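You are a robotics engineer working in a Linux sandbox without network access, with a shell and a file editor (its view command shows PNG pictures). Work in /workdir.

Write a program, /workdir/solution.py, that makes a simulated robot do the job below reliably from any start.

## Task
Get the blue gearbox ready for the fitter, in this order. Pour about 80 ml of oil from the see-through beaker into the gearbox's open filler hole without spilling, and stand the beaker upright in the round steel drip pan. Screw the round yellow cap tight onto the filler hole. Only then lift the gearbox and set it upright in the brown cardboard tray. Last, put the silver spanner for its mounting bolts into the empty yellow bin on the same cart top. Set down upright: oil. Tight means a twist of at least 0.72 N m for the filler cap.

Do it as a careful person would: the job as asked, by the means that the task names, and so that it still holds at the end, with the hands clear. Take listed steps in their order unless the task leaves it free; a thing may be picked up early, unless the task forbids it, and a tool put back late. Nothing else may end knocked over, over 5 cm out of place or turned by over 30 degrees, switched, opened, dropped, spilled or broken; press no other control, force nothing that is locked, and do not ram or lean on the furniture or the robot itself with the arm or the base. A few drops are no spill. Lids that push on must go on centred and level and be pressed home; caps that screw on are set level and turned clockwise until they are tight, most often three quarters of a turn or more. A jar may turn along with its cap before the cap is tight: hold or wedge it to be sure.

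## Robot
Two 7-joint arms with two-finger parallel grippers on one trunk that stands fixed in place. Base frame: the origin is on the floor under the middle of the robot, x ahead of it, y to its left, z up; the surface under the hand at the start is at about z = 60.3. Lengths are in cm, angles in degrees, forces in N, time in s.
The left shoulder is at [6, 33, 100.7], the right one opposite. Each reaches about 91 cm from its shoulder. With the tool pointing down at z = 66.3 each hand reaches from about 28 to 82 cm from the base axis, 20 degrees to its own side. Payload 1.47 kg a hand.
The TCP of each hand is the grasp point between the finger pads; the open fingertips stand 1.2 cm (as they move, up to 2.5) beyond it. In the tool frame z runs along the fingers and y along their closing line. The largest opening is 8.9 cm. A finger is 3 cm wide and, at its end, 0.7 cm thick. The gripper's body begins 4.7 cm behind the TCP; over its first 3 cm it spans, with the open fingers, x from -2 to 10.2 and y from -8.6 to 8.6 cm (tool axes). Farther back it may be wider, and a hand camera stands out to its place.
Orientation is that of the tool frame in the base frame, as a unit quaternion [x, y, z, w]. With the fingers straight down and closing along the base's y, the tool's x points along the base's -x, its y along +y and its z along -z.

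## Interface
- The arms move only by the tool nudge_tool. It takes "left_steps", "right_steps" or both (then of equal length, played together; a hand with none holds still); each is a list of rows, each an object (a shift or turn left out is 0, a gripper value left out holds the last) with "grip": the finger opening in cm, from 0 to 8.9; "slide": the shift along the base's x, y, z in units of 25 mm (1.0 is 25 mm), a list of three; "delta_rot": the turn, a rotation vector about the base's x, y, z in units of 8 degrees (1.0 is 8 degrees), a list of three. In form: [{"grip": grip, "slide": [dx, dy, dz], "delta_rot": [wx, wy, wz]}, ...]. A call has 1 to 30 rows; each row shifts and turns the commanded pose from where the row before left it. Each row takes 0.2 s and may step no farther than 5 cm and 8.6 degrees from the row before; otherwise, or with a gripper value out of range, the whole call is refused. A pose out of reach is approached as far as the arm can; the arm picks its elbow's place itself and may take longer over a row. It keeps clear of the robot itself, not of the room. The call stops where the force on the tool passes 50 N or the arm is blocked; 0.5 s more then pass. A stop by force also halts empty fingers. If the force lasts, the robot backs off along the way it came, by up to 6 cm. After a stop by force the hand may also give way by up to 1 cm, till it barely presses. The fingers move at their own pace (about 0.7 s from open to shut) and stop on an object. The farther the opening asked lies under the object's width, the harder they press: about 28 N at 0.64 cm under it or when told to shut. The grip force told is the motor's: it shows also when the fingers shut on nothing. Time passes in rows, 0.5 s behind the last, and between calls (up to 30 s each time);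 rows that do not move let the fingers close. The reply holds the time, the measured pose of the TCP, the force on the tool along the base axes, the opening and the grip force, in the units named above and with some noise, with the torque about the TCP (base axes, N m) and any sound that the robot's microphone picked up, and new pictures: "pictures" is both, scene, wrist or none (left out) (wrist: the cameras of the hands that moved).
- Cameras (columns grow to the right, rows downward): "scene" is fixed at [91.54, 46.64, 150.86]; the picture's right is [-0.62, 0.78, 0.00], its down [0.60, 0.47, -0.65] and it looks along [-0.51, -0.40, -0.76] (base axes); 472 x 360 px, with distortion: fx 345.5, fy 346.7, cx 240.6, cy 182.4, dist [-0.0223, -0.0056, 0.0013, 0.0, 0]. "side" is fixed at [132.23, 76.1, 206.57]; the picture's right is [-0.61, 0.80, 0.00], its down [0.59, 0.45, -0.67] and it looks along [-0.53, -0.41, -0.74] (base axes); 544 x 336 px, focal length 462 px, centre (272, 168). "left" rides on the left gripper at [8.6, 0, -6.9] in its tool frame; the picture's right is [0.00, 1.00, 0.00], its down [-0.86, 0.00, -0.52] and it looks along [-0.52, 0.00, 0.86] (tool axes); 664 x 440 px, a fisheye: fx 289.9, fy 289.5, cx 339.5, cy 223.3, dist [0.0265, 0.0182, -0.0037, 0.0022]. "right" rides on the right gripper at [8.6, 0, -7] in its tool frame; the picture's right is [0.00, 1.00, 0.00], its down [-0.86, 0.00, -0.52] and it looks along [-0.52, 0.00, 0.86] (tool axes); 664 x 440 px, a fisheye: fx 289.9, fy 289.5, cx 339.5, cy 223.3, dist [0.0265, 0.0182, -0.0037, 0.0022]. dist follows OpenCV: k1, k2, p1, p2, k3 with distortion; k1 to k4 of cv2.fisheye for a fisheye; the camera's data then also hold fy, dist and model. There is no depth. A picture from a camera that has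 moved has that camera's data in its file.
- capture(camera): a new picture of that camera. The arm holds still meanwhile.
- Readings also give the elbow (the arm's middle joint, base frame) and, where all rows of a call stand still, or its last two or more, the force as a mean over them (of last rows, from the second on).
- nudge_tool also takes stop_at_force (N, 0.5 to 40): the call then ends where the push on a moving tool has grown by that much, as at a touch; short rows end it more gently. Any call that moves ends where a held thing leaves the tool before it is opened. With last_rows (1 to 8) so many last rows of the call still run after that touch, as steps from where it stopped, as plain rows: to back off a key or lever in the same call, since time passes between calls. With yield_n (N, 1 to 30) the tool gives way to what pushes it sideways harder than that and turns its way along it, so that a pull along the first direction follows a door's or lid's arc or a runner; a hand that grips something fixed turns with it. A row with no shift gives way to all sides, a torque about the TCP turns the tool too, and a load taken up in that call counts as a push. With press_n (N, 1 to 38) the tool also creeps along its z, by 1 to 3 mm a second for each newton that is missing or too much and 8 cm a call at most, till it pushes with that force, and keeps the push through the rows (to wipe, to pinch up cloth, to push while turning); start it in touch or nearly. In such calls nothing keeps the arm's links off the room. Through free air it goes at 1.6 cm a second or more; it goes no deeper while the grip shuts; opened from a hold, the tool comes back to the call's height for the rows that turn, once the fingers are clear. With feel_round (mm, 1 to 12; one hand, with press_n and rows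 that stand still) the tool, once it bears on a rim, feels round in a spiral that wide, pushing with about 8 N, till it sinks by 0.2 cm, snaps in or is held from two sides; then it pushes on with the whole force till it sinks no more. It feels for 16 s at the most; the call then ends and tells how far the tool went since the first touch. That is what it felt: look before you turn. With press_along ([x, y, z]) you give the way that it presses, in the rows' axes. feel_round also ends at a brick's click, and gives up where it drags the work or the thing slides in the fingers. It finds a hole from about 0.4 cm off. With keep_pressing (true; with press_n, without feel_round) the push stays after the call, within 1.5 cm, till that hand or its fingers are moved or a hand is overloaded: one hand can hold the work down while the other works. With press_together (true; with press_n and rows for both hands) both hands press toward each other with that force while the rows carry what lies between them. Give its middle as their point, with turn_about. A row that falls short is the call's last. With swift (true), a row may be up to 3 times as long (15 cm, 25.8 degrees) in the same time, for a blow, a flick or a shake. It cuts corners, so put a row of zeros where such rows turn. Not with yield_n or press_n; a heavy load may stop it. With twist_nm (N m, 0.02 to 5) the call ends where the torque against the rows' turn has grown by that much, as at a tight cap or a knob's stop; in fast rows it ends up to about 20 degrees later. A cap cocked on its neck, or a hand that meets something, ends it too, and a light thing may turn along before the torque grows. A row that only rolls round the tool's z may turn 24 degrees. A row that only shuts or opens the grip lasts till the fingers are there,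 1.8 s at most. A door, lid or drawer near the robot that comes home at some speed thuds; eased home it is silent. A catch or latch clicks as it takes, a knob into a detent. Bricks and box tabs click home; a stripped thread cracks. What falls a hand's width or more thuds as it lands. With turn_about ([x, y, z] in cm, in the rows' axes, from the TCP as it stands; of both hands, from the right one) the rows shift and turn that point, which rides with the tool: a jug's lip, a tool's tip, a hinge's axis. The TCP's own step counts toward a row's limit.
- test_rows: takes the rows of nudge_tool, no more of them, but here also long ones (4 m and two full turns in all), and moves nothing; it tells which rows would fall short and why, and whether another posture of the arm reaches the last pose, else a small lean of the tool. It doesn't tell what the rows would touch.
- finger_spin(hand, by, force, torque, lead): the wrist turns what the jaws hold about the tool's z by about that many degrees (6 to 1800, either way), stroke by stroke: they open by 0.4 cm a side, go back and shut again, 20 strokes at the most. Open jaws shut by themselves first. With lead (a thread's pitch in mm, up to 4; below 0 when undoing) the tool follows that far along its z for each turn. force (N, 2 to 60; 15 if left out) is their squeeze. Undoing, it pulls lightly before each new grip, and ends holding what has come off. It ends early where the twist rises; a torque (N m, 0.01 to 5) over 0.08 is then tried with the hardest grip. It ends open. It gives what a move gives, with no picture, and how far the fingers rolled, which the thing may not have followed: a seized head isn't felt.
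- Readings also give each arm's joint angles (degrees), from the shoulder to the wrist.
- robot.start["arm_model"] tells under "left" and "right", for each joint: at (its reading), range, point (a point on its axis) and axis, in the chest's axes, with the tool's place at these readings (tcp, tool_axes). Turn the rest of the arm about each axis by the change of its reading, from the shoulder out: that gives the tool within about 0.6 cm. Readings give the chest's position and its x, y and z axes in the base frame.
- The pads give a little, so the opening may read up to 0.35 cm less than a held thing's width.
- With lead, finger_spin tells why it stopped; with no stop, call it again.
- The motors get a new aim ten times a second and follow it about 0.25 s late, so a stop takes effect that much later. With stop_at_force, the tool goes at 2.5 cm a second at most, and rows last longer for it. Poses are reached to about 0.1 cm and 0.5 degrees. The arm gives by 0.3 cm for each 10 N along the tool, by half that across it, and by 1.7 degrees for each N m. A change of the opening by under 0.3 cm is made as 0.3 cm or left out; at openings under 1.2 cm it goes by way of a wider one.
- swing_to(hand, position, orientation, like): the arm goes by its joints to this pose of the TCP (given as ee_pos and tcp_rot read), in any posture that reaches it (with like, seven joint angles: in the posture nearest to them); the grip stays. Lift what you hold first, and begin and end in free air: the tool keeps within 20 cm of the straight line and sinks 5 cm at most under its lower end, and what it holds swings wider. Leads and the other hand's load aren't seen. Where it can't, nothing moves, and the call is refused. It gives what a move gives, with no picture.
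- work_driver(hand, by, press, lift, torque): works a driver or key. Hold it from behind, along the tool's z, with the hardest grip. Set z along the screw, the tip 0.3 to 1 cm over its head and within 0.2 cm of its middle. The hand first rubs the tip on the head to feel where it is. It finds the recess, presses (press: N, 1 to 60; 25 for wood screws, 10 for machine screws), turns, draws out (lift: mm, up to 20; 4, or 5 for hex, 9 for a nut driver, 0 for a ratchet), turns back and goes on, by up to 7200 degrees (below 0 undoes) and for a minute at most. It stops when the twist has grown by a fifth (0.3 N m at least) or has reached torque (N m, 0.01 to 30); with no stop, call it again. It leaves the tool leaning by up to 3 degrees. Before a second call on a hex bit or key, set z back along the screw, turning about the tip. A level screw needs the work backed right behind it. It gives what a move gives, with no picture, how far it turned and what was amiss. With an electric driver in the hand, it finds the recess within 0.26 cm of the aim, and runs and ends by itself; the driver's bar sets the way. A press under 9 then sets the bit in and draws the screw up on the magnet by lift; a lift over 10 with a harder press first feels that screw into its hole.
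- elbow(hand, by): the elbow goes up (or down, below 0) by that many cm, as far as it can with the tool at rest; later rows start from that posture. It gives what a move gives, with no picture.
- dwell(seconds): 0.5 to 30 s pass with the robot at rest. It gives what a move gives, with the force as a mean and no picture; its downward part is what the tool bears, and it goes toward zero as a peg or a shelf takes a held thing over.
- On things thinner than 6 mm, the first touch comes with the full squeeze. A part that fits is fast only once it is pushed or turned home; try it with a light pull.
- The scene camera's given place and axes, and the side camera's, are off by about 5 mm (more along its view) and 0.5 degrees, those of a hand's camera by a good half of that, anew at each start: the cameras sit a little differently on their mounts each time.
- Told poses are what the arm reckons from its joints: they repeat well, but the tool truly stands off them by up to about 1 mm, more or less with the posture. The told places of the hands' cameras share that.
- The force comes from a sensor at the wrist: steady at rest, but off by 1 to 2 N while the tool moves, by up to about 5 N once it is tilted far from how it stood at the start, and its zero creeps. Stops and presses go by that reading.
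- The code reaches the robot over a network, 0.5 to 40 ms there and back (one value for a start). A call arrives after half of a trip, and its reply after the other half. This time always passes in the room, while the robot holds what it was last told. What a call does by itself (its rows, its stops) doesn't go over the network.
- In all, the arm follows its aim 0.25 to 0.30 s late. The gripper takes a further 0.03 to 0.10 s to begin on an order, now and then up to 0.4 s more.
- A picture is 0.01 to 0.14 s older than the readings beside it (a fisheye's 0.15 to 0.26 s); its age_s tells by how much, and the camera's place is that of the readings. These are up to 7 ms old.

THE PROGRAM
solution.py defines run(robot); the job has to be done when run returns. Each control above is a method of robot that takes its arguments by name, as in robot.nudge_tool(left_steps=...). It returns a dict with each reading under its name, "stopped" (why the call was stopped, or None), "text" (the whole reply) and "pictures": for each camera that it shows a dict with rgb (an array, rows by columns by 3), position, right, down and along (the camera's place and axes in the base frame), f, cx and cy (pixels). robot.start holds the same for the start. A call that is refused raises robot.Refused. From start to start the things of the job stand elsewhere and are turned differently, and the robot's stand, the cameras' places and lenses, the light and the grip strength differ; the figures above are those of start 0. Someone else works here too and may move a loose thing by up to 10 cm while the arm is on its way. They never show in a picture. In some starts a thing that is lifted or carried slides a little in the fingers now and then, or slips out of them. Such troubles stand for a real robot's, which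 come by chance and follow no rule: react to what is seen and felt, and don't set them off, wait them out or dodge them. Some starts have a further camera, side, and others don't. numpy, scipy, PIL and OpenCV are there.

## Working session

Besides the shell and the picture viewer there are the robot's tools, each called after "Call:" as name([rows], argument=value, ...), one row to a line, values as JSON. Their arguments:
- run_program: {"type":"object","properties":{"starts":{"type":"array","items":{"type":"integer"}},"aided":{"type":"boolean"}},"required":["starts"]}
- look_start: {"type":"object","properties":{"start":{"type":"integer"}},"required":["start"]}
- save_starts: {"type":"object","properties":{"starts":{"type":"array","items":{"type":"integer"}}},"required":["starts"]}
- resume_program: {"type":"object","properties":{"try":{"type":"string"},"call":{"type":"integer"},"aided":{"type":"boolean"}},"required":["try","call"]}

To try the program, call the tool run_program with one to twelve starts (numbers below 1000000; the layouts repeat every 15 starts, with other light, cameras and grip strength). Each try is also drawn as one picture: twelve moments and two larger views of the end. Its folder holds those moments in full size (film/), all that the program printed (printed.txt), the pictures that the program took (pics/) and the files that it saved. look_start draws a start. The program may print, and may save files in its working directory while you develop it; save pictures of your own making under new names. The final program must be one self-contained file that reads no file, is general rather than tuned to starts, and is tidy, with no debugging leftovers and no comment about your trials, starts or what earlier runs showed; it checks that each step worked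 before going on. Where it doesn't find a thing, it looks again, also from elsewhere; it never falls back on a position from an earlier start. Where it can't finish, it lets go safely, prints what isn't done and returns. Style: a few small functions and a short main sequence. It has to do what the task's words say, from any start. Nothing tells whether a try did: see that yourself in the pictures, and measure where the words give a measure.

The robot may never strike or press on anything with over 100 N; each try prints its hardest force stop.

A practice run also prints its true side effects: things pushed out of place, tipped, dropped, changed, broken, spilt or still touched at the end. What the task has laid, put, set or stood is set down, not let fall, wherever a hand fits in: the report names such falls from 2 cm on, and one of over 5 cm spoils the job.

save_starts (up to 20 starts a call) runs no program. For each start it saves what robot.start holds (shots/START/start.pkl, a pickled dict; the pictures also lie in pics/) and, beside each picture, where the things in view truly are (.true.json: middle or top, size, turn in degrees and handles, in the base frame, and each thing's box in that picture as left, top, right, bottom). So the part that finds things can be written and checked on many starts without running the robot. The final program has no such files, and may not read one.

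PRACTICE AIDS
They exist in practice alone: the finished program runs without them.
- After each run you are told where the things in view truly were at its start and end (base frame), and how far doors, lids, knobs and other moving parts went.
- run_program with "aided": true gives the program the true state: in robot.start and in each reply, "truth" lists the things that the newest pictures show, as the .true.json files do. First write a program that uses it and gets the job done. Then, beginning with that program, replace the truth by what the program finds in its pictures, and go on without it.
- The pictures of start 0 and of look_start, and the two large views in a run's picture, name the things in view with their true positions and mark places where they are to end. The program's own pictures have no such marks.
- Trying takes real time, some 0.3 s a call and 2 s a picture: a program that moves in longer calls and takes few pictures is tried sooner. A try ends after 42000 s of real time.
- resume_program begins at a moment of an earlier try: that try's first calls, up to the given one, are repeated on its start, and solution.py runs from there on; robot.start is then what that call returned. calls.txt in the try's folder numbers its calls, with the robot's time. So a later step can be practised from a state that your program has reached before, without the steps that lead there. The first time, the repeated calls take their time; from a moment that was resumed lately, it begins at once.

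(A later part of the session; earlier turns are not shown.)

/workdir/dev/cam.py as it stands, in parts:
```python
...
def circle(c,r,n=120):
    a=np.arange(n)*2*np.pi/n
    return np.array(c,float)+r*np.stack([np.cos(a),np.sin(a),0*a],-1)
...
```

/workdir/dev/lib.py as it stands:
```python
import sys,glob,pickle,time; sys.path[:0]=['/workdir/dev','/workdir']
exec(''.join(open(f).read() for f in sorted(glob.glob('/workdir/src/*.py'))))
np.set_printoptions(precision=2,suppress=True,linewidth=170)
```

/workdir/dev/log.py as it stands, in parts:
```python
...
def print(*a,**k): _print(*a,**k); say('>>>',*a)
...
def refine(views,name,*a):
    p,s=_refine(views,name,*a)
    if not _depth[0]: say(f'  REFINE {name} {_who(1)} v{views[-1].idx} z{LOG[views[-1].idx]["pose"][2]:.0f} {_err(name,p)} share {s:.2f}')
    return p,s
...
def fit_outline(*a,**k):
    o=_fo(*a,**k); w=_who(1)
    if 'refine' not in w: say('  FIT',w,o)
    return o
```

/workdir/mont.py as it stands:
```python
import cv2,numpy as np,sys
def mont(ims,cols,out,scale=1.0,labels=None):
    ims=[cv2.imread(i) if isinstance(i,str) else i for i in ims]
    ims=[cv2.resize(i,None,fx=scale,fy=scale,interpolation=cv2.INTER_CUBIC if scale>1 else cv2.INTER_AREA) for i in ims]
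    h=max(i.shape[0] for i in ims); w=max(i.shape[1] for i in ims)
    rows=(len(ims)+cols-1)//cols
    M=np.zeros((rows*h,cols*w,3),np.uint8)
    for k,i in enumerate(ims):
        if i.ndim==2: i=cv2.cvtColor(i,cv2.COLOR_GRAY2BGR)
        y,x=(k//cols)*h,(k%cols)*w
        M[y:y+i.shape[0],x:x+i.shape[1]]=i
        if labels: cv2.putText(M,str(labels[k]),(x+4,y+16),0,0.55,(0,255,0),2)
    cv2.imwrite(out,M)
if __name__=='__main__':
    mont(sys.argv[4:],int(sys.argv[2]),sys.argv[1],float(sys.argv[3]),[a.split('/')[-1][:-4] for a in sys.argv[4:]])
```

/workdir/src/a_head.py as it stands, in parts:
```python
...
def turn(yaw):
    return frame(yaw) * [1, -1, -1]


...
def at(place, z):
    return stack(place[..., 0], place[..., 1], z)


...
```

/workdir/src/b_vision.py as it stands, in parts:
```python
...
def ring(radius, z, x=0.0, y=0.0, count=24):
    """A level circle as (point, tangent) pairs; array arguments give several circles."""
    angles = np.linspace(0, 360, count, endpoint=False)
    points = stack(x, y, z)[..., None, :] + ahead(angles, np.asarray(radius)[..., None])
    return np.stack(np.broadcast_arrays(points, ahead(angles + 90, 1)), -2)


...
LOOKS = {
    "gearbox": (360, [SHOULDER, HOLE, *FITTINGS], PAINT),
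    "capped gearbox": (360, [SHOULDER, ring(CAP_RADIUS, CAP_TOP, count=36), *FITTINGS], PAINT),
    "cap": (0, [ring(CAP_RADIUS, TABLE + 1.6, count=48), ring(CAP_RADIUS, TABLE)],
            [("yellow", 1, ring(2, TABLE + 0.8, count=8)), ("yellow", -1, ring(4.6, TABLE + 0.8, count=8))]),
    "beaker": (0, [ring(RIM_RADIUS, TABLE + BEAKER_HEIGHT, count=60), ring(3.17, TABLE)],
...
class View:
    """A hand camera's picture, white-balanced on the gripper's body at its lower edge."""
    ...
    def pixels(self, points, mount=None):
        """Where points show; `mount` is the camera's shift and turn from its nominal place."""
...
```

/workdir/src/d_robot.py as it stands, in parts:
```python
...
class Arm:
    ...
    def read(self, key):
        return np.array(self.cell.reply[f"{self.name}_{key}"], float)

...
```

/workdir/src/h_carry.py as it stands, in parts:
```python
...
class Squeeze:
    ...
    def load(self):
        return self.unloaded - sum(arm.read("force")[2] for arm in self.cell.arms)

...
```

```bash
cd /workdir; for s in 0 2 7 1; do echo == $s; grep "fit_cap\|FIND_HELD" runs/015_start$s/log.txt | grep -v "swing\|/travel" | cut -c1-175 | sed -n 1,24p; done
```

```text
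== 0
  FIND cap fit_cap/set_cap_on/approach/relocate/find v34 z86 err [0.17 0.08 0.  ] sure 2.19 (0.3s)
#145 t304 r9 fit_cap/set_cap_on/approach  | R19 [50.2 -20.3 72.6 17.0 0.4 -0.2] F[0.3 -0.3 0.6] T[0.04 0.04 0.0] w8.88 g0.0 q[3 25 12 131 -12 25 8]
  REFINE cap fit_cap/set_cap_on/approach/in_place/refine v35 z73 err [0.12 0.1  0.  ] share 0.71
#148 t308 r4 fit_cap/set_cap_on/approach  | R7 [50.2 -20.4 67.6 20.9 -0.1 0.1] F[0.7 -0.6 0.6] T[0.07 0.09 -0.01] w8.88 g0.0 q[4 34 10 128 -16 19 7]
  REFINE cap fit_cap/set_cap_on/approach/in_place/refine v36 z68 err [0.18 0.08 0.  ] share 0.67
#151 t312 r4 fit_cap/set_cap_on/approach  | R7 [50.2 -20.2 62.6 22.4 -0.2 0.2] F[0.2 -0.7 0.4] T[0.11 0.02 0.0] w8.88 g0.1 q[7 42 6 125 -18 14 7]
  REFINE cap fit_cap/set_cap_on/approach/in_place/refine v37 z63 err [0.25 0.12 0.  ] share 0.50
#154 t314 r2 fit_cap/set_cap_on/approach  | R4 [50.3 -20.3 62.6 20.7 0.5 -0.1] F[0.4 -0.2 0.5] T[0.02 0.05 -0.01] w8.88 g0.1 q[8 42 6 125 -18 13 9]
#155 t316 r3 fit_cap/set_cap_on/take_up/grip  | R1 [50.2 -20.3 62.6 20.7 0.3 -0.2] F[0.5 -0.4 0.6] T[0.06 0.07 -0.01] w6.36 g28.0 q[8 42 6 125 -18 13 9]
#156 t317 r3 fit_cap/set_cap_on/take_up  | R4 [50.3 -20.3 64.6 20.7 0.5 -0.1] F[0.4 -0.7 0.3] T[0.1 0.05 0.0] w6.36 g27.7 q[7 39 7 127 -17 15 8]
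#157 t319 r5 fit_cap/set_cap_on/take_up/rise  | R8 [50.2 -20.3 86.3 20.7 0.3 -0.1] F[0.1 -0.8 0.1] T[0.12 0.02 0.0] w6.36 g28.0 q[-1 6 18 128 -3 45 -3]
  FIND gearbox fit_cap/set_cap_on/approach/relocate/find v38 z86 err [-0.11 -0.    0.47] sure 2.34 (0.5s)
#162 t332 r7 fit_cap/set_cap_on/approach  | R8 [29.7 -5.8 80.5 186.9 -0.1 0.0] F[0.6 -0.4 0.5] T[0.07 0.09 0.0] w6.36 g28.2 q[20 -3 29 151 3 32 -140]
  REFINE gearbox fit_cap/set_cap_on/approach/in_place/refine v39 z81 err [-0.11 -0.01  0.4 ] share 0.84
#165 t335 r5 fit_cap/set_cap_on/approach  | R6 [29.7 -5.7 76.6 186.4 -0.0 0.0] F[0.8 -0.9 0.7] T[0.13 0.1 0.0] w6.36 g27.7 q[20 5 28 151 -6 24 -133]
  REFINE gearbox fit_cap/set_cap_on/approach/in_place/refine v40 z77 err [-0.11 -0.02  0.12] share 0.65
#168 t337 r2 fit_cap/set_cap_on/approach  | R1 [29.8 -5.8 76.6 185.8 -0.0 0.0] F[0.9 -1.1 0.5] T[0.17 0.13 0.01] w6.36 g28.2 q[20 6 28 151 -6 24 -132]
  FIT fit_cap/set_cap_on/find_held_cap/fit_outline (array([ 0.33, -0.01, -0.9 ]), array([0.93], dtype=float32))
   FIND_HELD_CAP [ 0.33 -0.01 -0.9 ]
#171 t339 r3 fit_cap/set_cap_on  | R3 [29.7 -5.8 74.4 185.8 -0.0 0.0] F[0.6 -0.6 1.0] T[0.05 0.1 -0.01] w6.36 g28.4 q[21 10 26 151 -13 20 -128]
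#172 t340 r2 fit_cap/set_cap_on/touch_down  | R11 [29.7 -5.8 74.4 185.8 -0.0 0.0] F[0.7 -0.3 0.5] T[0.05 0.12 -0.02] w6.36 g28.2 q[21 10 26 151 -13 20 -128]
  FIND cap fit_cap/set_cap_on/approach/relocate/find v46 z86 err [0.15 0.02 0.  ] sure 2.18 (0.2s)
#199 t412 r10 fit_cap/set_cap_on/approach  | R19 [50.1 -20.4 72.7 11.4 0.3 -0.3] F[0.1 -0.3 0.5] T[0.03 0.02 -0.01] w8.88 g0.1 q[18 24 -2 131 1 24 4]
  REFINE cap fit_cap/set_cap_on/approach/in_place/refine v47 z73 err [0.16 0.04 0.  ] share 0.69
== 2
  FIND cap fit_cap/set_cap_on/approach/relocate/find v25 z86 err [ 0.15 -0.03  0.  ] sure 2.19 (0.2s)
#99 t190 r10 fit_cap/set_cap_on/approach  | R19 [58.4 -28.0 72.6 11.5 -0.2 0.3] F[0.4 0.3 0.3] T[-0.05 0.07 0.0] w8.89 g0.0 q[-4 34 10 115 -10 32 0]
  REFINE cap fit_cap/set_cap_on/approach/in_place/refine v26 z73 err [0.15 0.   0.  ] share 0.66
#102 t194 r5 fit_cap/set_cap_on/approach  | R7 [58.2 -28.0 67.6 12.7 -0.1 -0.2] F[0.3 0.7 0.4] T[-0.1 0.05 0.0] w8.89 g0.1 q[-3 41 8 114 -12 27 1]
  REFINE cap fit_cap/set_cap_on/approach/in_place/refine v27 z68 err [0.17 0.   0.  ] share 0.65
#105 t198 r8 fit_cap/set_cap_on/approach  | R7 [58.2 -28.0 62.6 12.7 -0.1 -0.2] F[0.3 0.4 0.5] T[-0.06 0.04 0.0] w8.89 g0.0 q[-1 48 6 110 -13 22 2]
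  REFINE cap fit_cap/set_cap_on/approach/in_place/refine v28 z63 err [0.21 0.02 0.  ] share 0.70
#108 t200 r2 fit_cap/set_cap_on/approach  | R3 [58.3 -28.0 62.6 11.5 0.2 -0.1] F[0.3 0.3 0.3] T[-0.04 0.04 -0.01] w8.89 g0.0 q[-1 48 6 110 -12 22 3]
#109 t202 r4 fit_cap/set_cap_on/take_up/grip  | R1 [58.3 -28.0 62.6 11.5 0.2 -0.1] F[0.4 0.3 0.4] T[-0.04 0.06 0.0] w6.32 g27.9 q[-1 48 6 110 -12 22 3]
#110 t203 r5 fit_cap/set_cap_on/take_up  | R4 [58.3 -28.0 64.6 11.5 0.2 -0.1] F[0.2 0.3 0.0] T[-0.05 0.04 -0.01] w6.32 g28.1 q[-2 45 6 112 -12 23 2]
#111 t205 r8 fit_cap/set_cap_on/take_up/rise  | R8 [58.3 -28.0 86.3 11.5 0.1 -0.1] F[0.2 0.2 -0.2] T[-0.04 0.03 0.0] w6.32 g27.4 q[-6 18 12 113 -5 50 -3]
  FIND gearbox fit_cap/set_cap_on/approach/relocate/find v29 z86 err [ 0.1  -0.13  0.49] sure 2.27 (0.4s)
#116 t218 r9 fit_cap/set_cap_on/approach  | R8 [36.4 -12.0 80.6 178.7 -0.0 0.1] F[0.2 0.4 0.2] T[-0.06 0.03 -0.01] w6.32 g27.7 q[3 -2 32 149 2 32 -145]
  REFINE gearbox fit_cap/set_cap_on/approach/in_place/refine v30 z81 err [ 0.08 -0.15  0.4 ] share 0.76
#119 t221 r13 fit_cap/set_cap_on/approach  | R6 [36.3 -12.0 76.6 178.3 0.3 -0.3] F[0.3 0.2 -0.1] T[-0.02 0.05 0.0] w6.32 g27.6 q[3 7 30 150 -7 24 -139]
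  REFINE gearbox fit_cap/set_cap_on/approach/in_place/refine v31 z77 err [ 0.08 -0.14  0.38] share 0.53
#122 t223 r2 fit_cap/set_cap_on/approach  | R1 [36.3 -12.0 76.6 178.3 -0.0 0.1] F[0.3 0.3 0.3] T[-0.04 0.05 0.0] w6.32 g27.8 q[4 7 30 150 -8 24 -138]
  FIT fit_cap/set_cap_on/find_held_cap/fit_outline (array([ 0.31, -0.01, -0.8 ]), array([0.97], dtype=float32))
   FIND_HELD_CAP [ 0.31 -0.01 -0.8 ]
#125 t225 r3 fit_cap/set_cap_on  | R3 [36.4 -12.0 74.4 178.4 -0.0 0.1] F[-0.1 0.1 2.5] T[-0.04 0.09 0.02] w6.32 g27.5 q[5 12 27 150 -15 21 -133]
#126 t226 r4 fit_cap/set_cap_on/touch_down  | R11 [36.4 -12.0 74.4 178.4 -0.0 0.1] F[0.5 0.5 0.5] T[-0.06 0.09 0.0] w6.32 g27.7 q[5 12 27 150 -15 21 -132]
  FIND cap fit_cap/set_cap_on/approach/relocate/find v37 z86 err [0.16 0.01 0.  ] sure 2.21 (0.2s)
#153 t295 r11 fit_cap/set_cap_on/approach  | R19 [58.3 -28.1 72.6 1.7 0.1 0.1] F[0.1 0.4 0.5] T[-0.06 0.02 0.0] w8.79 g0.0 q[11 33 -6 115 6 32 -1]
  REFINE cap fit_cap/set_cap_on/approach/in_place/refine v38 z73 err [0.19 0.01 0.  ] share 0.64
== 7
  FIND cap fit_cap/set_cap_on/approach/relocate/find v31 z86 err [0.17 0.06 0.  ] sure 2.15 (0.2s)
#132 t292 r14 fit_cap/set_cap_on/approach  | R19 [58.9 -17.9 72.6 17.8 -0.2 0.1] F[0.2 0.0 0.2] T[0.0 0.02 0.01] w8.87 g0.0 q[5 37 12 109 -12 35 6]
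  REFINE cap fit_cap/set_cap_on/approach/in_place/refine v32 z73 err [0.18 0.08 0.  ] share 0.65
#135 t296 r6 fit_cap/set_cap_on/approach  | R7 [58.9 -17.9 67.6 11.4 -0.2 -0.1] F[0.2 -0.2 0.1] T[0.02 0.02 0.01] w8.87 g0.1 q[8 44 8 107 -12 30 12]
  REFINE cap fit_cap/set_cap_on/approach/in_place/refine v33 z68 err [0.21 0.08 0.  ] share 0.68
#138 t300 r6 fit_cap/set_cap_on/approach  | R7 [58.9 -17.9 62.6 12.4 0.2 -0.3] F[0.1 -0.1 0.2] T[0.0 0.01 0.0] w8.87 g0.0 q[9 51 7 104 -13 25 13]
  REFINE cap fit_cap/set_cap_on/approach/in_place/refine v34 z63 err [0.24 0.05 0.  ] share 0.58
#141 t302 r3 fit_cap/set_cap_on/approach  | R4 [59.0 -17.9 62.6 14.0 0.0 0.1] F[0.0 -0.1 0.3] T[0.0 0.0 0.0] w8.87 g0.1 q[8 51 8 104 -14 26 11]
#142 t304 r5 fit_cap/set_cap_on/take_up/grip  | R1 [59.0 -17.9 62.6 14.0 0.0 0.1] F[0.1 -0.1 0.3] T[0.01 0.02 0.0] w6.37 g27.8 q[8 51 8 104 -13 26 11]
#143 t306 r4 fit_cap/set_cap_on/take_up  | R4 [59.0 -18.0 64.6 14.0 -0.1 0.1] F[0.2 -0.2 0.1] T[0.01 0.02 0.0] w6.37 g28.0 q[8 48 8 105 -13 27 11]
#144 t308 r6 fit_cap/set_cap_on/take_up/rise  | R8 [58.9 -18.0 86.4 14.0 0.0 0.1] F[0.0 0.0 0.2] T[0.0 -0.01 0.01] w6.37 g27.3 q[4 22 13 106 -6 52 6]
  FIND gearbox fit_cap/set_cap_on/approach/relocate/find v35 z86 err [-0.07  0.02  0.96] sure 2.26 (0.5s)
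#149 t321 r11 fit_cap/set_cap_on/approach  | R8 [35.3 -4.0 80.6 190.8 0.3 -0.1] F[0.2 0.0 0.4] T[-0.01 0.03 0.01] w6.37 g27.5 q[6 7 38 140 -7 34 -141]
  REFINE gearbox fit_cap/set_cap_on/approach/in_place/refine v36 z81 err [-0.07  0.02  0.75] share 0.78
#152 t324 r8 fit_cap/set_cap_on/approach  | R6 [35.2 -4.0 76.6 190.9 0.0 0.2] F[0.1 -0.1 0.1] T[0.0 0.0 0.01] w6.37 g27.5 q[6 15 37 140 -20 29 -131]
  REFINE gearbox fit_cap/set_cap_on/approach/in_place/refine v37 z77 err [-0.1   0.05  1.06] share 0.68
#155 t326 r2 fit_cap/set_cap_on/approach  | R1 [35.2 -4.0 76.6 190.9 0.0 0.2] F[0.0 -0.1 0.1] T[0.01 0.0 0.01] w6.37 g27.8 q[6 15 37 140 -20 29 -131]
  FIT fit_cap/set_cap_on/find_held_cap/fit_outline (array([ 0.35,  0.12, -0.85]), array([0.95], dtype=float32))
   FIND_HELD_CAP [ 0.35  0.12 -0.85]
#158 t328 r5 fit_cap/set_cap_on  | R3 [35.2 -3.9 74.4 190.9 0.2 -0.1] F[0.0 -0.2 1.7] T[-0.1 0.0 0.0] w6.37 g27.7 q[8 20 34 140 -25 26 -128]
#159 t330 r4 fit_cap/set_cap_on/touch_down  | R11 [35.2 -3.9 74.4 190.9 0.2 -0.3] F[0.0 0.0 0.8] T[-0.07 -0.02 0.01] w6.37 g28.2 q[8 20 34 140 -25 26 -128]
  FIND cap fit_cap/set_cap_on/approach/relocate/find v43 z86 err [0.16 0.02 0.  ] sure 2.23 (0.2s)
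#186 t399 r14 fit_cap/set_cap_on/approach  | R19 [58.9 -17.9 72.6 12.5 -0.1 0.1] F[0.0 0.3 0.1] T[-0.05 0.0 0.01] w8.83 g0.1 q[17 36 -1 109 1 35 2]
  REFINE cap fit_cap/set_cap_on/approach/in_place/refine v44 z73 err [0.18 0.04 0.  ] share 0.67
== 1
  FIND cap fit_cap/set_cap_on/approach/relocate/find v31 z86 err [ 0.07 -0.08  0.  ] sure 2.21 (0.2s)
#129 t259 r14 fit_cap/set_cap_on/approach  | R19 [51.5 -23.0 72.5 -7.0 0.4 -0.3] F[-0.3 -0.1 0.1] T[0.0 -0.04 0.0] w8.89 g0.0 q[0 26 12 129 -13 26 29]
  REFINE cap fit_cap/set_cap_on/approach/in_place/refine v32 z73 err [ 0.08 -0.04  0.  ] share 0.78
#132 t263 r6 fit_cap/set_cap_on/approach  | R7 [51.4 -23.0 67.6 -6.0 -0.2 0.1] F[-0.2 -0.2 0.1] T[0.03 -0.04 0.0] w8.89 g0.2 q[1 34 9 127 -15 20 29]
  REFINE cap fit_cap/set_cap_on/approach/in_place/refine v33 z68 err [ 0.08 -0.04  0.  ] share 0.72
#135 t267 r5 fit_cap/set_cap_on/approach  | R7 [51.5 -23.0 62.6 -4.5 -0.2 0.2] F[-0.3 -0.1 0.0] T[0.01 -0.04 -0.01] w8.89 g0.0 q[4 43 6 124 -17 14 29]
  REFINE cap fit_cap/set_cap_on/approach/in_place/refine v34 z63 err [ 0.14 -0.04  0.  ] share 0.67
#138 t268 r2 fit_cap/set_cap_on/approach  | R1 [51.6 -23.1 62.6 -4.5 0.1 -0.2] F[-0.2 -0.1 -0.1] T[0.0 -0.03 0.0] w8.89 g0.1 q[4 43 6 124 -17 14 30]
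#139 t270 r4 fit_cap/set_cap_on/take_up/grip  | R1 [51.6 -23.1 62.6 -4.5 0.1 -0.2] F[-0.3 0.0 0.2] T[0.0 -0.04 0.0] w6.35 g28.2 q[4 43 6 124 -17 14 30]
#140 t272 r4 fit_cap/set_cap_on/take_up  | R4 [51.6 -23.0 64.6 -4.5 0.1 -0.2] F[-0.2 0.0 -0.2] T[0.0 -0.02 0.0] w6.35 g27.9 q[4 39 7 125 -16 16 29]
#141 t274 r6 fit_cap/set_cap_on/take_up/rise  | R8 [51.5 -23.0 86.3 -4.5 0.1 -0.2] F[-0.3 0.0 -0.1] T[-0.01 -0.04 -0.01] w6.35 g27.9 q[-5 8 18 126 -4 46 20]
  FIND gearbox fit_cap/set_cap_on/approach/relocate/find v35 z86 err [-0.16 -0.03  0.97] sure 2.27 (0.4s)
#146 t287 r10 fit_cap/set_cap_on/approach  | R8 [45.3 -4.9 80.6 175.6 -0.0 0.1] F[-0.1 -0.2 -0.1] T[0.03 -0.01 0.0] w6.35 g28.2 q[-3 21 39 124 -21 41 -125]
  REFINE gearbox fit_cap/set_cap_on/approach/in_place/refine v36 z81 err [-0.18 -0.01 -0.22] share 0.80
#149 t290 r6 fit_cap/set_cap_on/approach  | R6 [45.2 -4.9 76.6 175.2 0.2 -0.3] F[0.0 -0.2 0.1] T[0.02 0.0 0.0] w6.35 g27.9 q[0 27 35 125 -26 36 -122]
  REFINE gearbox fit_cap/set_cap_on/approach/in_place/refine v37 z77 err [-0.17 -0.03  0.52] share 0.61
#152 t292 r3 fit_cap/set_cap_on/approach  | R2 [45.2 -4.9 76.6 175.6 -0.0 0.1] F[-0.2 -0.1 0.0] T[0.01 -0.01 0.0] w6.35 g27.7 q[0 27 35 125 -26 36 -121]
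  FIT fit_cap/set_cap_on/find_held_cap/fit_outline (array([ 0.19, -0.06, -0.83]), array([0.95], dtype=float32))
   FIND_HELD_CAP [ 0.19 -0.06 -0.83]
#155 t295 r4 fit_cap/set_cap_on  | R3 [45.2 -5.0 74.4 175.6 -0.0 0.1] F[0.0 0.0 0.1] T[0.0 0.01 -0.01] w6.35 g28.1 q[2 30 33 124 -29 34 -119]
#156 t297 r6 fit_cap/set_cap_on/touch_down  | R11 [45.2 -5.0 73.5 175.6 -0.0 0.0] F[-0.5 -0.5 -0.4] T[0.04 -0.05 -0.01] w6.38 g28.0 q[3 31 32 124 -30 32 -119]
#157 t298 r3 fit_cap/grip  | R1 [45.3 -5.0 73.7 175.6 -0.0 0.1] F[-0.4 -0.1 -0.1] T[0.02 -0.01 -0.01] w6.38 g27.6 q[3 31 32 124 -30 33 -119]
#158 t304 r23 fit_cap  | R29 [45.5 -4.9 73.4 35.7 0.2 -0.1] F[0.0 -2.1 10.1] T[0.01 0.02 0.07] w6.38 g27.5 q[30 27 5 125 -4 28 3]
#159 t310 r22 fit_cap  | R29 [45.4 -5.2 73.2 -104.5 0.1 -0.1] F[-3.9 -5.2 11.8] T[-0.01 0.15 0.07] w6.38 g27.9 q[59 29 -23 125 22 30 124]
```

```bash
cd /workdir; cat > dev/t_cap.py <<'EOF'
exec(open('/workdir/dev/lib.py').read())
D=[]
for s in (0,1,2,5,7,9,10,14):
    L=pickle.load(open(f'/workdir/runs/015_start{s}/log.pkl','rb'))
    D+=[(s,i,l) for i,l in enumerate(L) if 'set_cap_on' in l['who']][:8]
pickle.dump(D,open('/workdir/dev/capviews.pkl','wb'))
import cv2
ims=[]
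for s,i,l in D[:8]+D[16:24]:
    v=View(l['pic'],l['mount']); t=l['truth']['cap']; z=l['raw']['cap']['centre'][2]
    im=np.ascontiguousarray(l['pic']['rgb'][:,:,::-1]); c=v.pixels(at(t,z)); R=np.linalg.norm(v.pixels(at(t,z)+[0,4.5,0])-c)
    k=190/R; M=np.array([[k,0,200-k*c[0]],[0,k,200-k*c[1]]]); im=cv2.warpAffine(im,M,(400,400),flags=cv2.INTER_CUBIC)
    for zz,col in ((z+.8,(255,0,0)),(z-.8,(0,0,255))):
        for p in v.pixels(ring(3.2,zz,*t[:2],count=36)[:,0]): cv2.circle(im,tuple(np.round(M@[*p,1]).astype(int)),1,col,-1)
    ims.append(im)
    print(s,i,l['pose'],l['raw']['cap'])
from mont import mont
mont([ims[i] for i in (0,1,2,3,7,8,9,10,11,15)],5,'/workdir/v/a.png',.8)
EOF
python3 dev/t_cap.py | cut -c1-220 | head -8
```

```text
0 34 [ 50.17 -20.1   86.3   17.95  -0.23   0.04] {'name': 'filler cap', 'centre': [50.0, -20.4, 61.1], 'size': [6.4, 6.4, 1.6], 'yaw': -90.0, 'tilt': 0, 'foot_top_z': [60.3, 61.9]}
0 35 [ 50.15 -20.34  72.63  17.02   0.32  -0.16] {'name': 'filler cap', 'centre': [50.0, -20.4, 61.1], 'size': [6.4, 6.4, 1.6], 'yaw': -90.0, 'tilt': 0, 'foot_top_z': [60.3, 61.9]}
0 36 [ 50.14 -20.36  67.58  20.87  -0.09   0.13] {'name': 'filler cap', 'centre': [50.0, -20.4, 61.1], 'size': [6.4, 6.4, 1.6], 'yaw': -90.0, 'tilt': 0, 'foot_top_z': [60.3, 61.9]}
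0 37 [ 50.16 -20.26  62.61  22.37  -0.2    0.16] {'name': 'filler cap', 'centre': [50.0, -20.4, 61.1], 'size': [6.4, 6.4, 1.6], 'yaw': -90.0, 'tilt': 0, 'foot_top_z': [60.3, 61.9]}
0 38 [ 29.86  -5.76  86.3  185.39  -0.23  -0.1 ] {'name': 'filler cap', 'centre': [30.1, -5.8, 84.8], 'size': [6.4, 6.4, 1.6], 'yaw': 75.0, 'tilt': 1, 'foot_top_z': [83.9, 85.6]}
0 39 [ 29.68  -5.75  80.56 186.88  -0.11   0.01] {'name': 'filler cap', 'centre': [30.0, -5.8, 79.0], 'size': [6.4, 6.4, 1.6], 'yaw': 76.0, 'tilt': 1, 'foot_top_z': [78.2, 79.9]}
0 40 [ 29.72  -5.7   76.65 186.42  -0.     0.  ] {'name': 'filler cap', 'centre': [30.0, -5.7, 75.1], 'size': [6.4, 6.4, 1.6], 'yaw': 76.0, 'tilt': 0, 'foot_top_z': [74.3, 76.0]}
0 41 [ 29.77  -5.76  76.57 185.84  -0.     0.  ] {'name': 'filler cap', 'centre': [30.1, -5.8, 75.0], 'size': [6.4, 6.4, 1.6], 'yaw': 75.0, 'tilt': 0, 'foot_top_z': [74.2, 75.9]}
```

View /workdir/v/a.png

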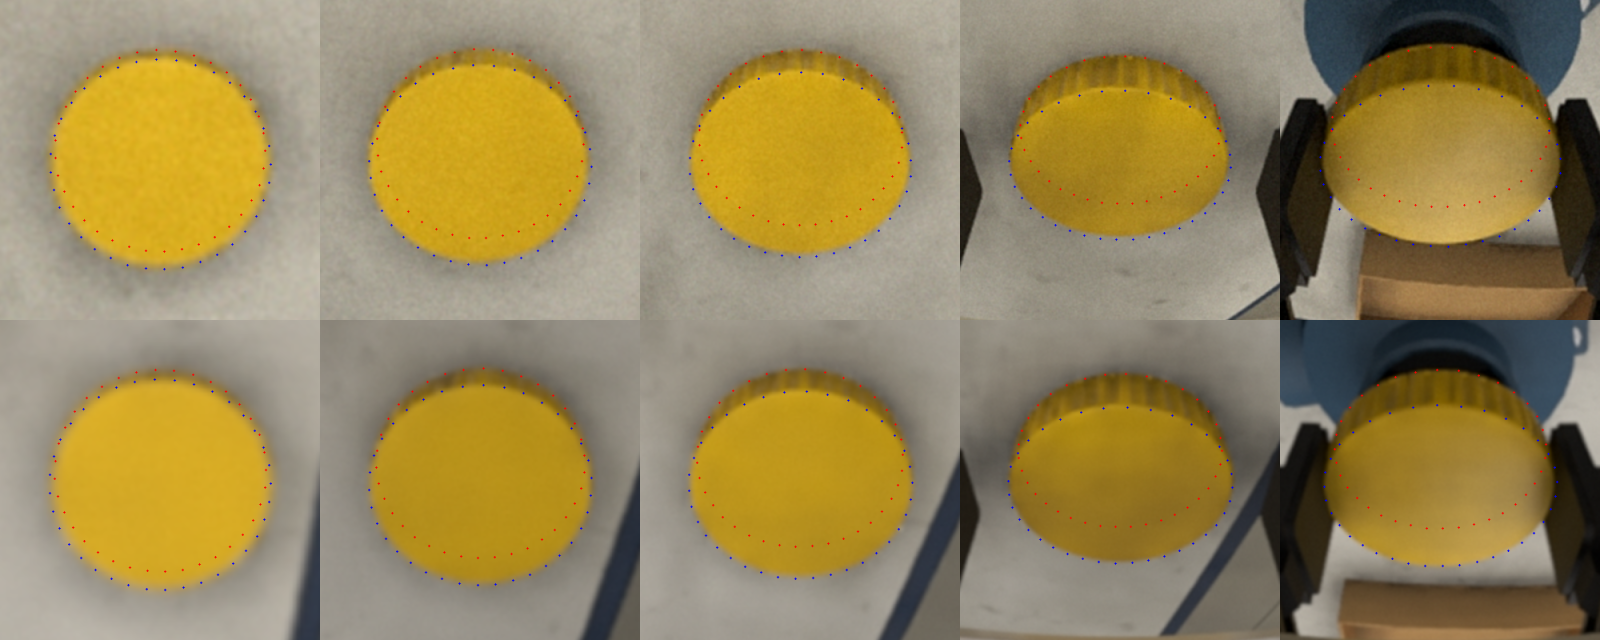

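```bash
cd /workdir; cat > dev/t_cap2.py <<'EOF'
exec(open('/workdir/dev/lib.py').read())
D=pickle.load(open('/workdir/dev/capviews.pkl','rb'))
tab=[(s,l) for s,i,l in D if l['width']>8]
for s in sorted({s for s,l in tab}):
    ls=[l for t,l in tab if t==s]; V=[View(l['pic'],l['mount']) for l in ls]; t=ls[0]['truth']['cap']
    v,sh=fit_outline(V,lambda v:(ring(v[3],v[2],v[0],v[1],count=60),None),[*t[:2],61.9,3.15],1,(4,3,2))
    e=(v[:2]-t[:2])@turn(ls[-1]['pose'][3])[:2,:2]
    print(s,'err tool',e,'z',v[2:],sh)
def test(name,outl):
    LOOKS['cap']=(0,outl,LOOKS['cap'][2]); E=[]
    for s,l in tab:
        t=l['truth']['cap']; p,sh=refine([View(l['pic'],l['mount'])],'cap',t+[.2,.2,0])
        E.append([*((p-t)[:2]@turn(l['pose'][3])[:2,:2]),sh])
    E=np.array(E).reshape(-1,4,3); print(name,E.mean(0).ravel(),'sd',E.std(0)[-1])
test('old',[ring(3.2,61.9,count=48),ring(3.2,60.3)])
for r in (3.2,3.15,3.1):
  for z in (61.9,61.8):
    test(f'top {r} {z}',[ring(r,z,count=48)])
    test(f'both {r} {z}',[ring(r,z,count=48),ring(r,60.3)])
EOF
python3 dev/t_cap2.py
```

```text
0 err tool [0.13 0.02] z [61.81  3.15] [1.   0.92 0.92 0.97]
1 err tool [ 0.05 -0.03] z [61.85  3.16] [1.   0.97 0.93 0.97]
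2 err tool [ 0.14 -0.03] z [61.89  3.15] [1.   0.88 0.97 0.92]
5 err tool [ 0.19 -0.01] z [61.87  3.16] [1.   0.97 0.98 0.97]
7 err tool [0.16 0.02] z [61.86  3.14] [1.   0.9  0.98 0.97]
9 err tool [ 0.11 -0.  ] z [61.77  3.15] [0.98 0.97 0.98 0.98]
10 err tool [0.02 0.04] z [61.83  3.17] [1.   1.   0.95 0.92]
14 err tool [ 0.12 -0.02] z [61.84  3.15] [1.   0.93 0.93 0.92]
old [ 0.15 -0.02  0.81  0.15  0.    0.71  0.18  0.    0.68  0.24  0.01  0.62] sd [0.07 0.03 0.06]
top 3.2 61.9 [ 0.17 -0.03  1.    0.17  0.    0.93  0.18  0.    0.93  0.24  0.01  0.82] sd [0.07 0.03 0.11]
both 3.2 61.9 [ 0.15 -0.02  0.81  0.15  0.    0.71  0.18  0.    0.68  0.24  0.01  0.62] sd [0.07 0.03 0.06]
top 3.2 61.8 [ 0.14 -0.02  1.    0.11  0.    0.95  0.11  0.    0.95  0.1   0.01  0.95] sd [0.06 0.03 0.05]
both 3.2 61.8 [ 0.12 -0.03  0.83  0.09  0.    0.75  0.09  0.    0.75  0.08  0.    0.75] sd [0.07 0.03 0.06]
top 3.15 61.9 [ 0.17 -0.03  1.    0.16  0.    0.93  0.18  0.    0.96  0.21  0.01  0.95] sd [0.06 0.03 0.03]
both 3.15 61.9 [ 0.15 -0.03  0.82  0.13  0.    0.75  0.14  0.    0.73  0.2   0.    0.72] sd [0.07 0.03 0.04]
top 3.15 61.8 [ 0.14 -0.03  1.    0.09  0.    0.92  0.09  0.    0.92  0.06  0.01  0.93] sd [0.05 0.04 0.04]
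both 3.15 61.8 [ 0.11 -0.03  0.85  0.07  0.    0.75  0.06  0.    0.78  0.05  0.01  0.78] sd [0.05 0.03 0.05]
top 3.1 61.9 [ 0.19 -0.02  0.99  0.11  0.    0.82  0.14  0.    0.87  0.18  0.01  0.92] sd [0.05 0.04 0.05]
both 3.1 61.9 [ 0.1  -0.03  0.79  0.09  0.    0.69  0.12  0.    0.74  0.16 -0.    0.71] sd [0.06 0.03 0.06]
top 3.1 61.8 [ 0.17 -0.02  0.95  0.04  0.    0.76  0.06  0.01  0.78  0.09  0.01  0.72] sd [0.04 0.08 0.13]
both 3.1 61.8 [ 0.07 -0.03  0.74  0.05  0.01  0.67  0.07  0.01  0.71  0.09  0.03  0.65] sd [0.04 0.05 0.09]
```

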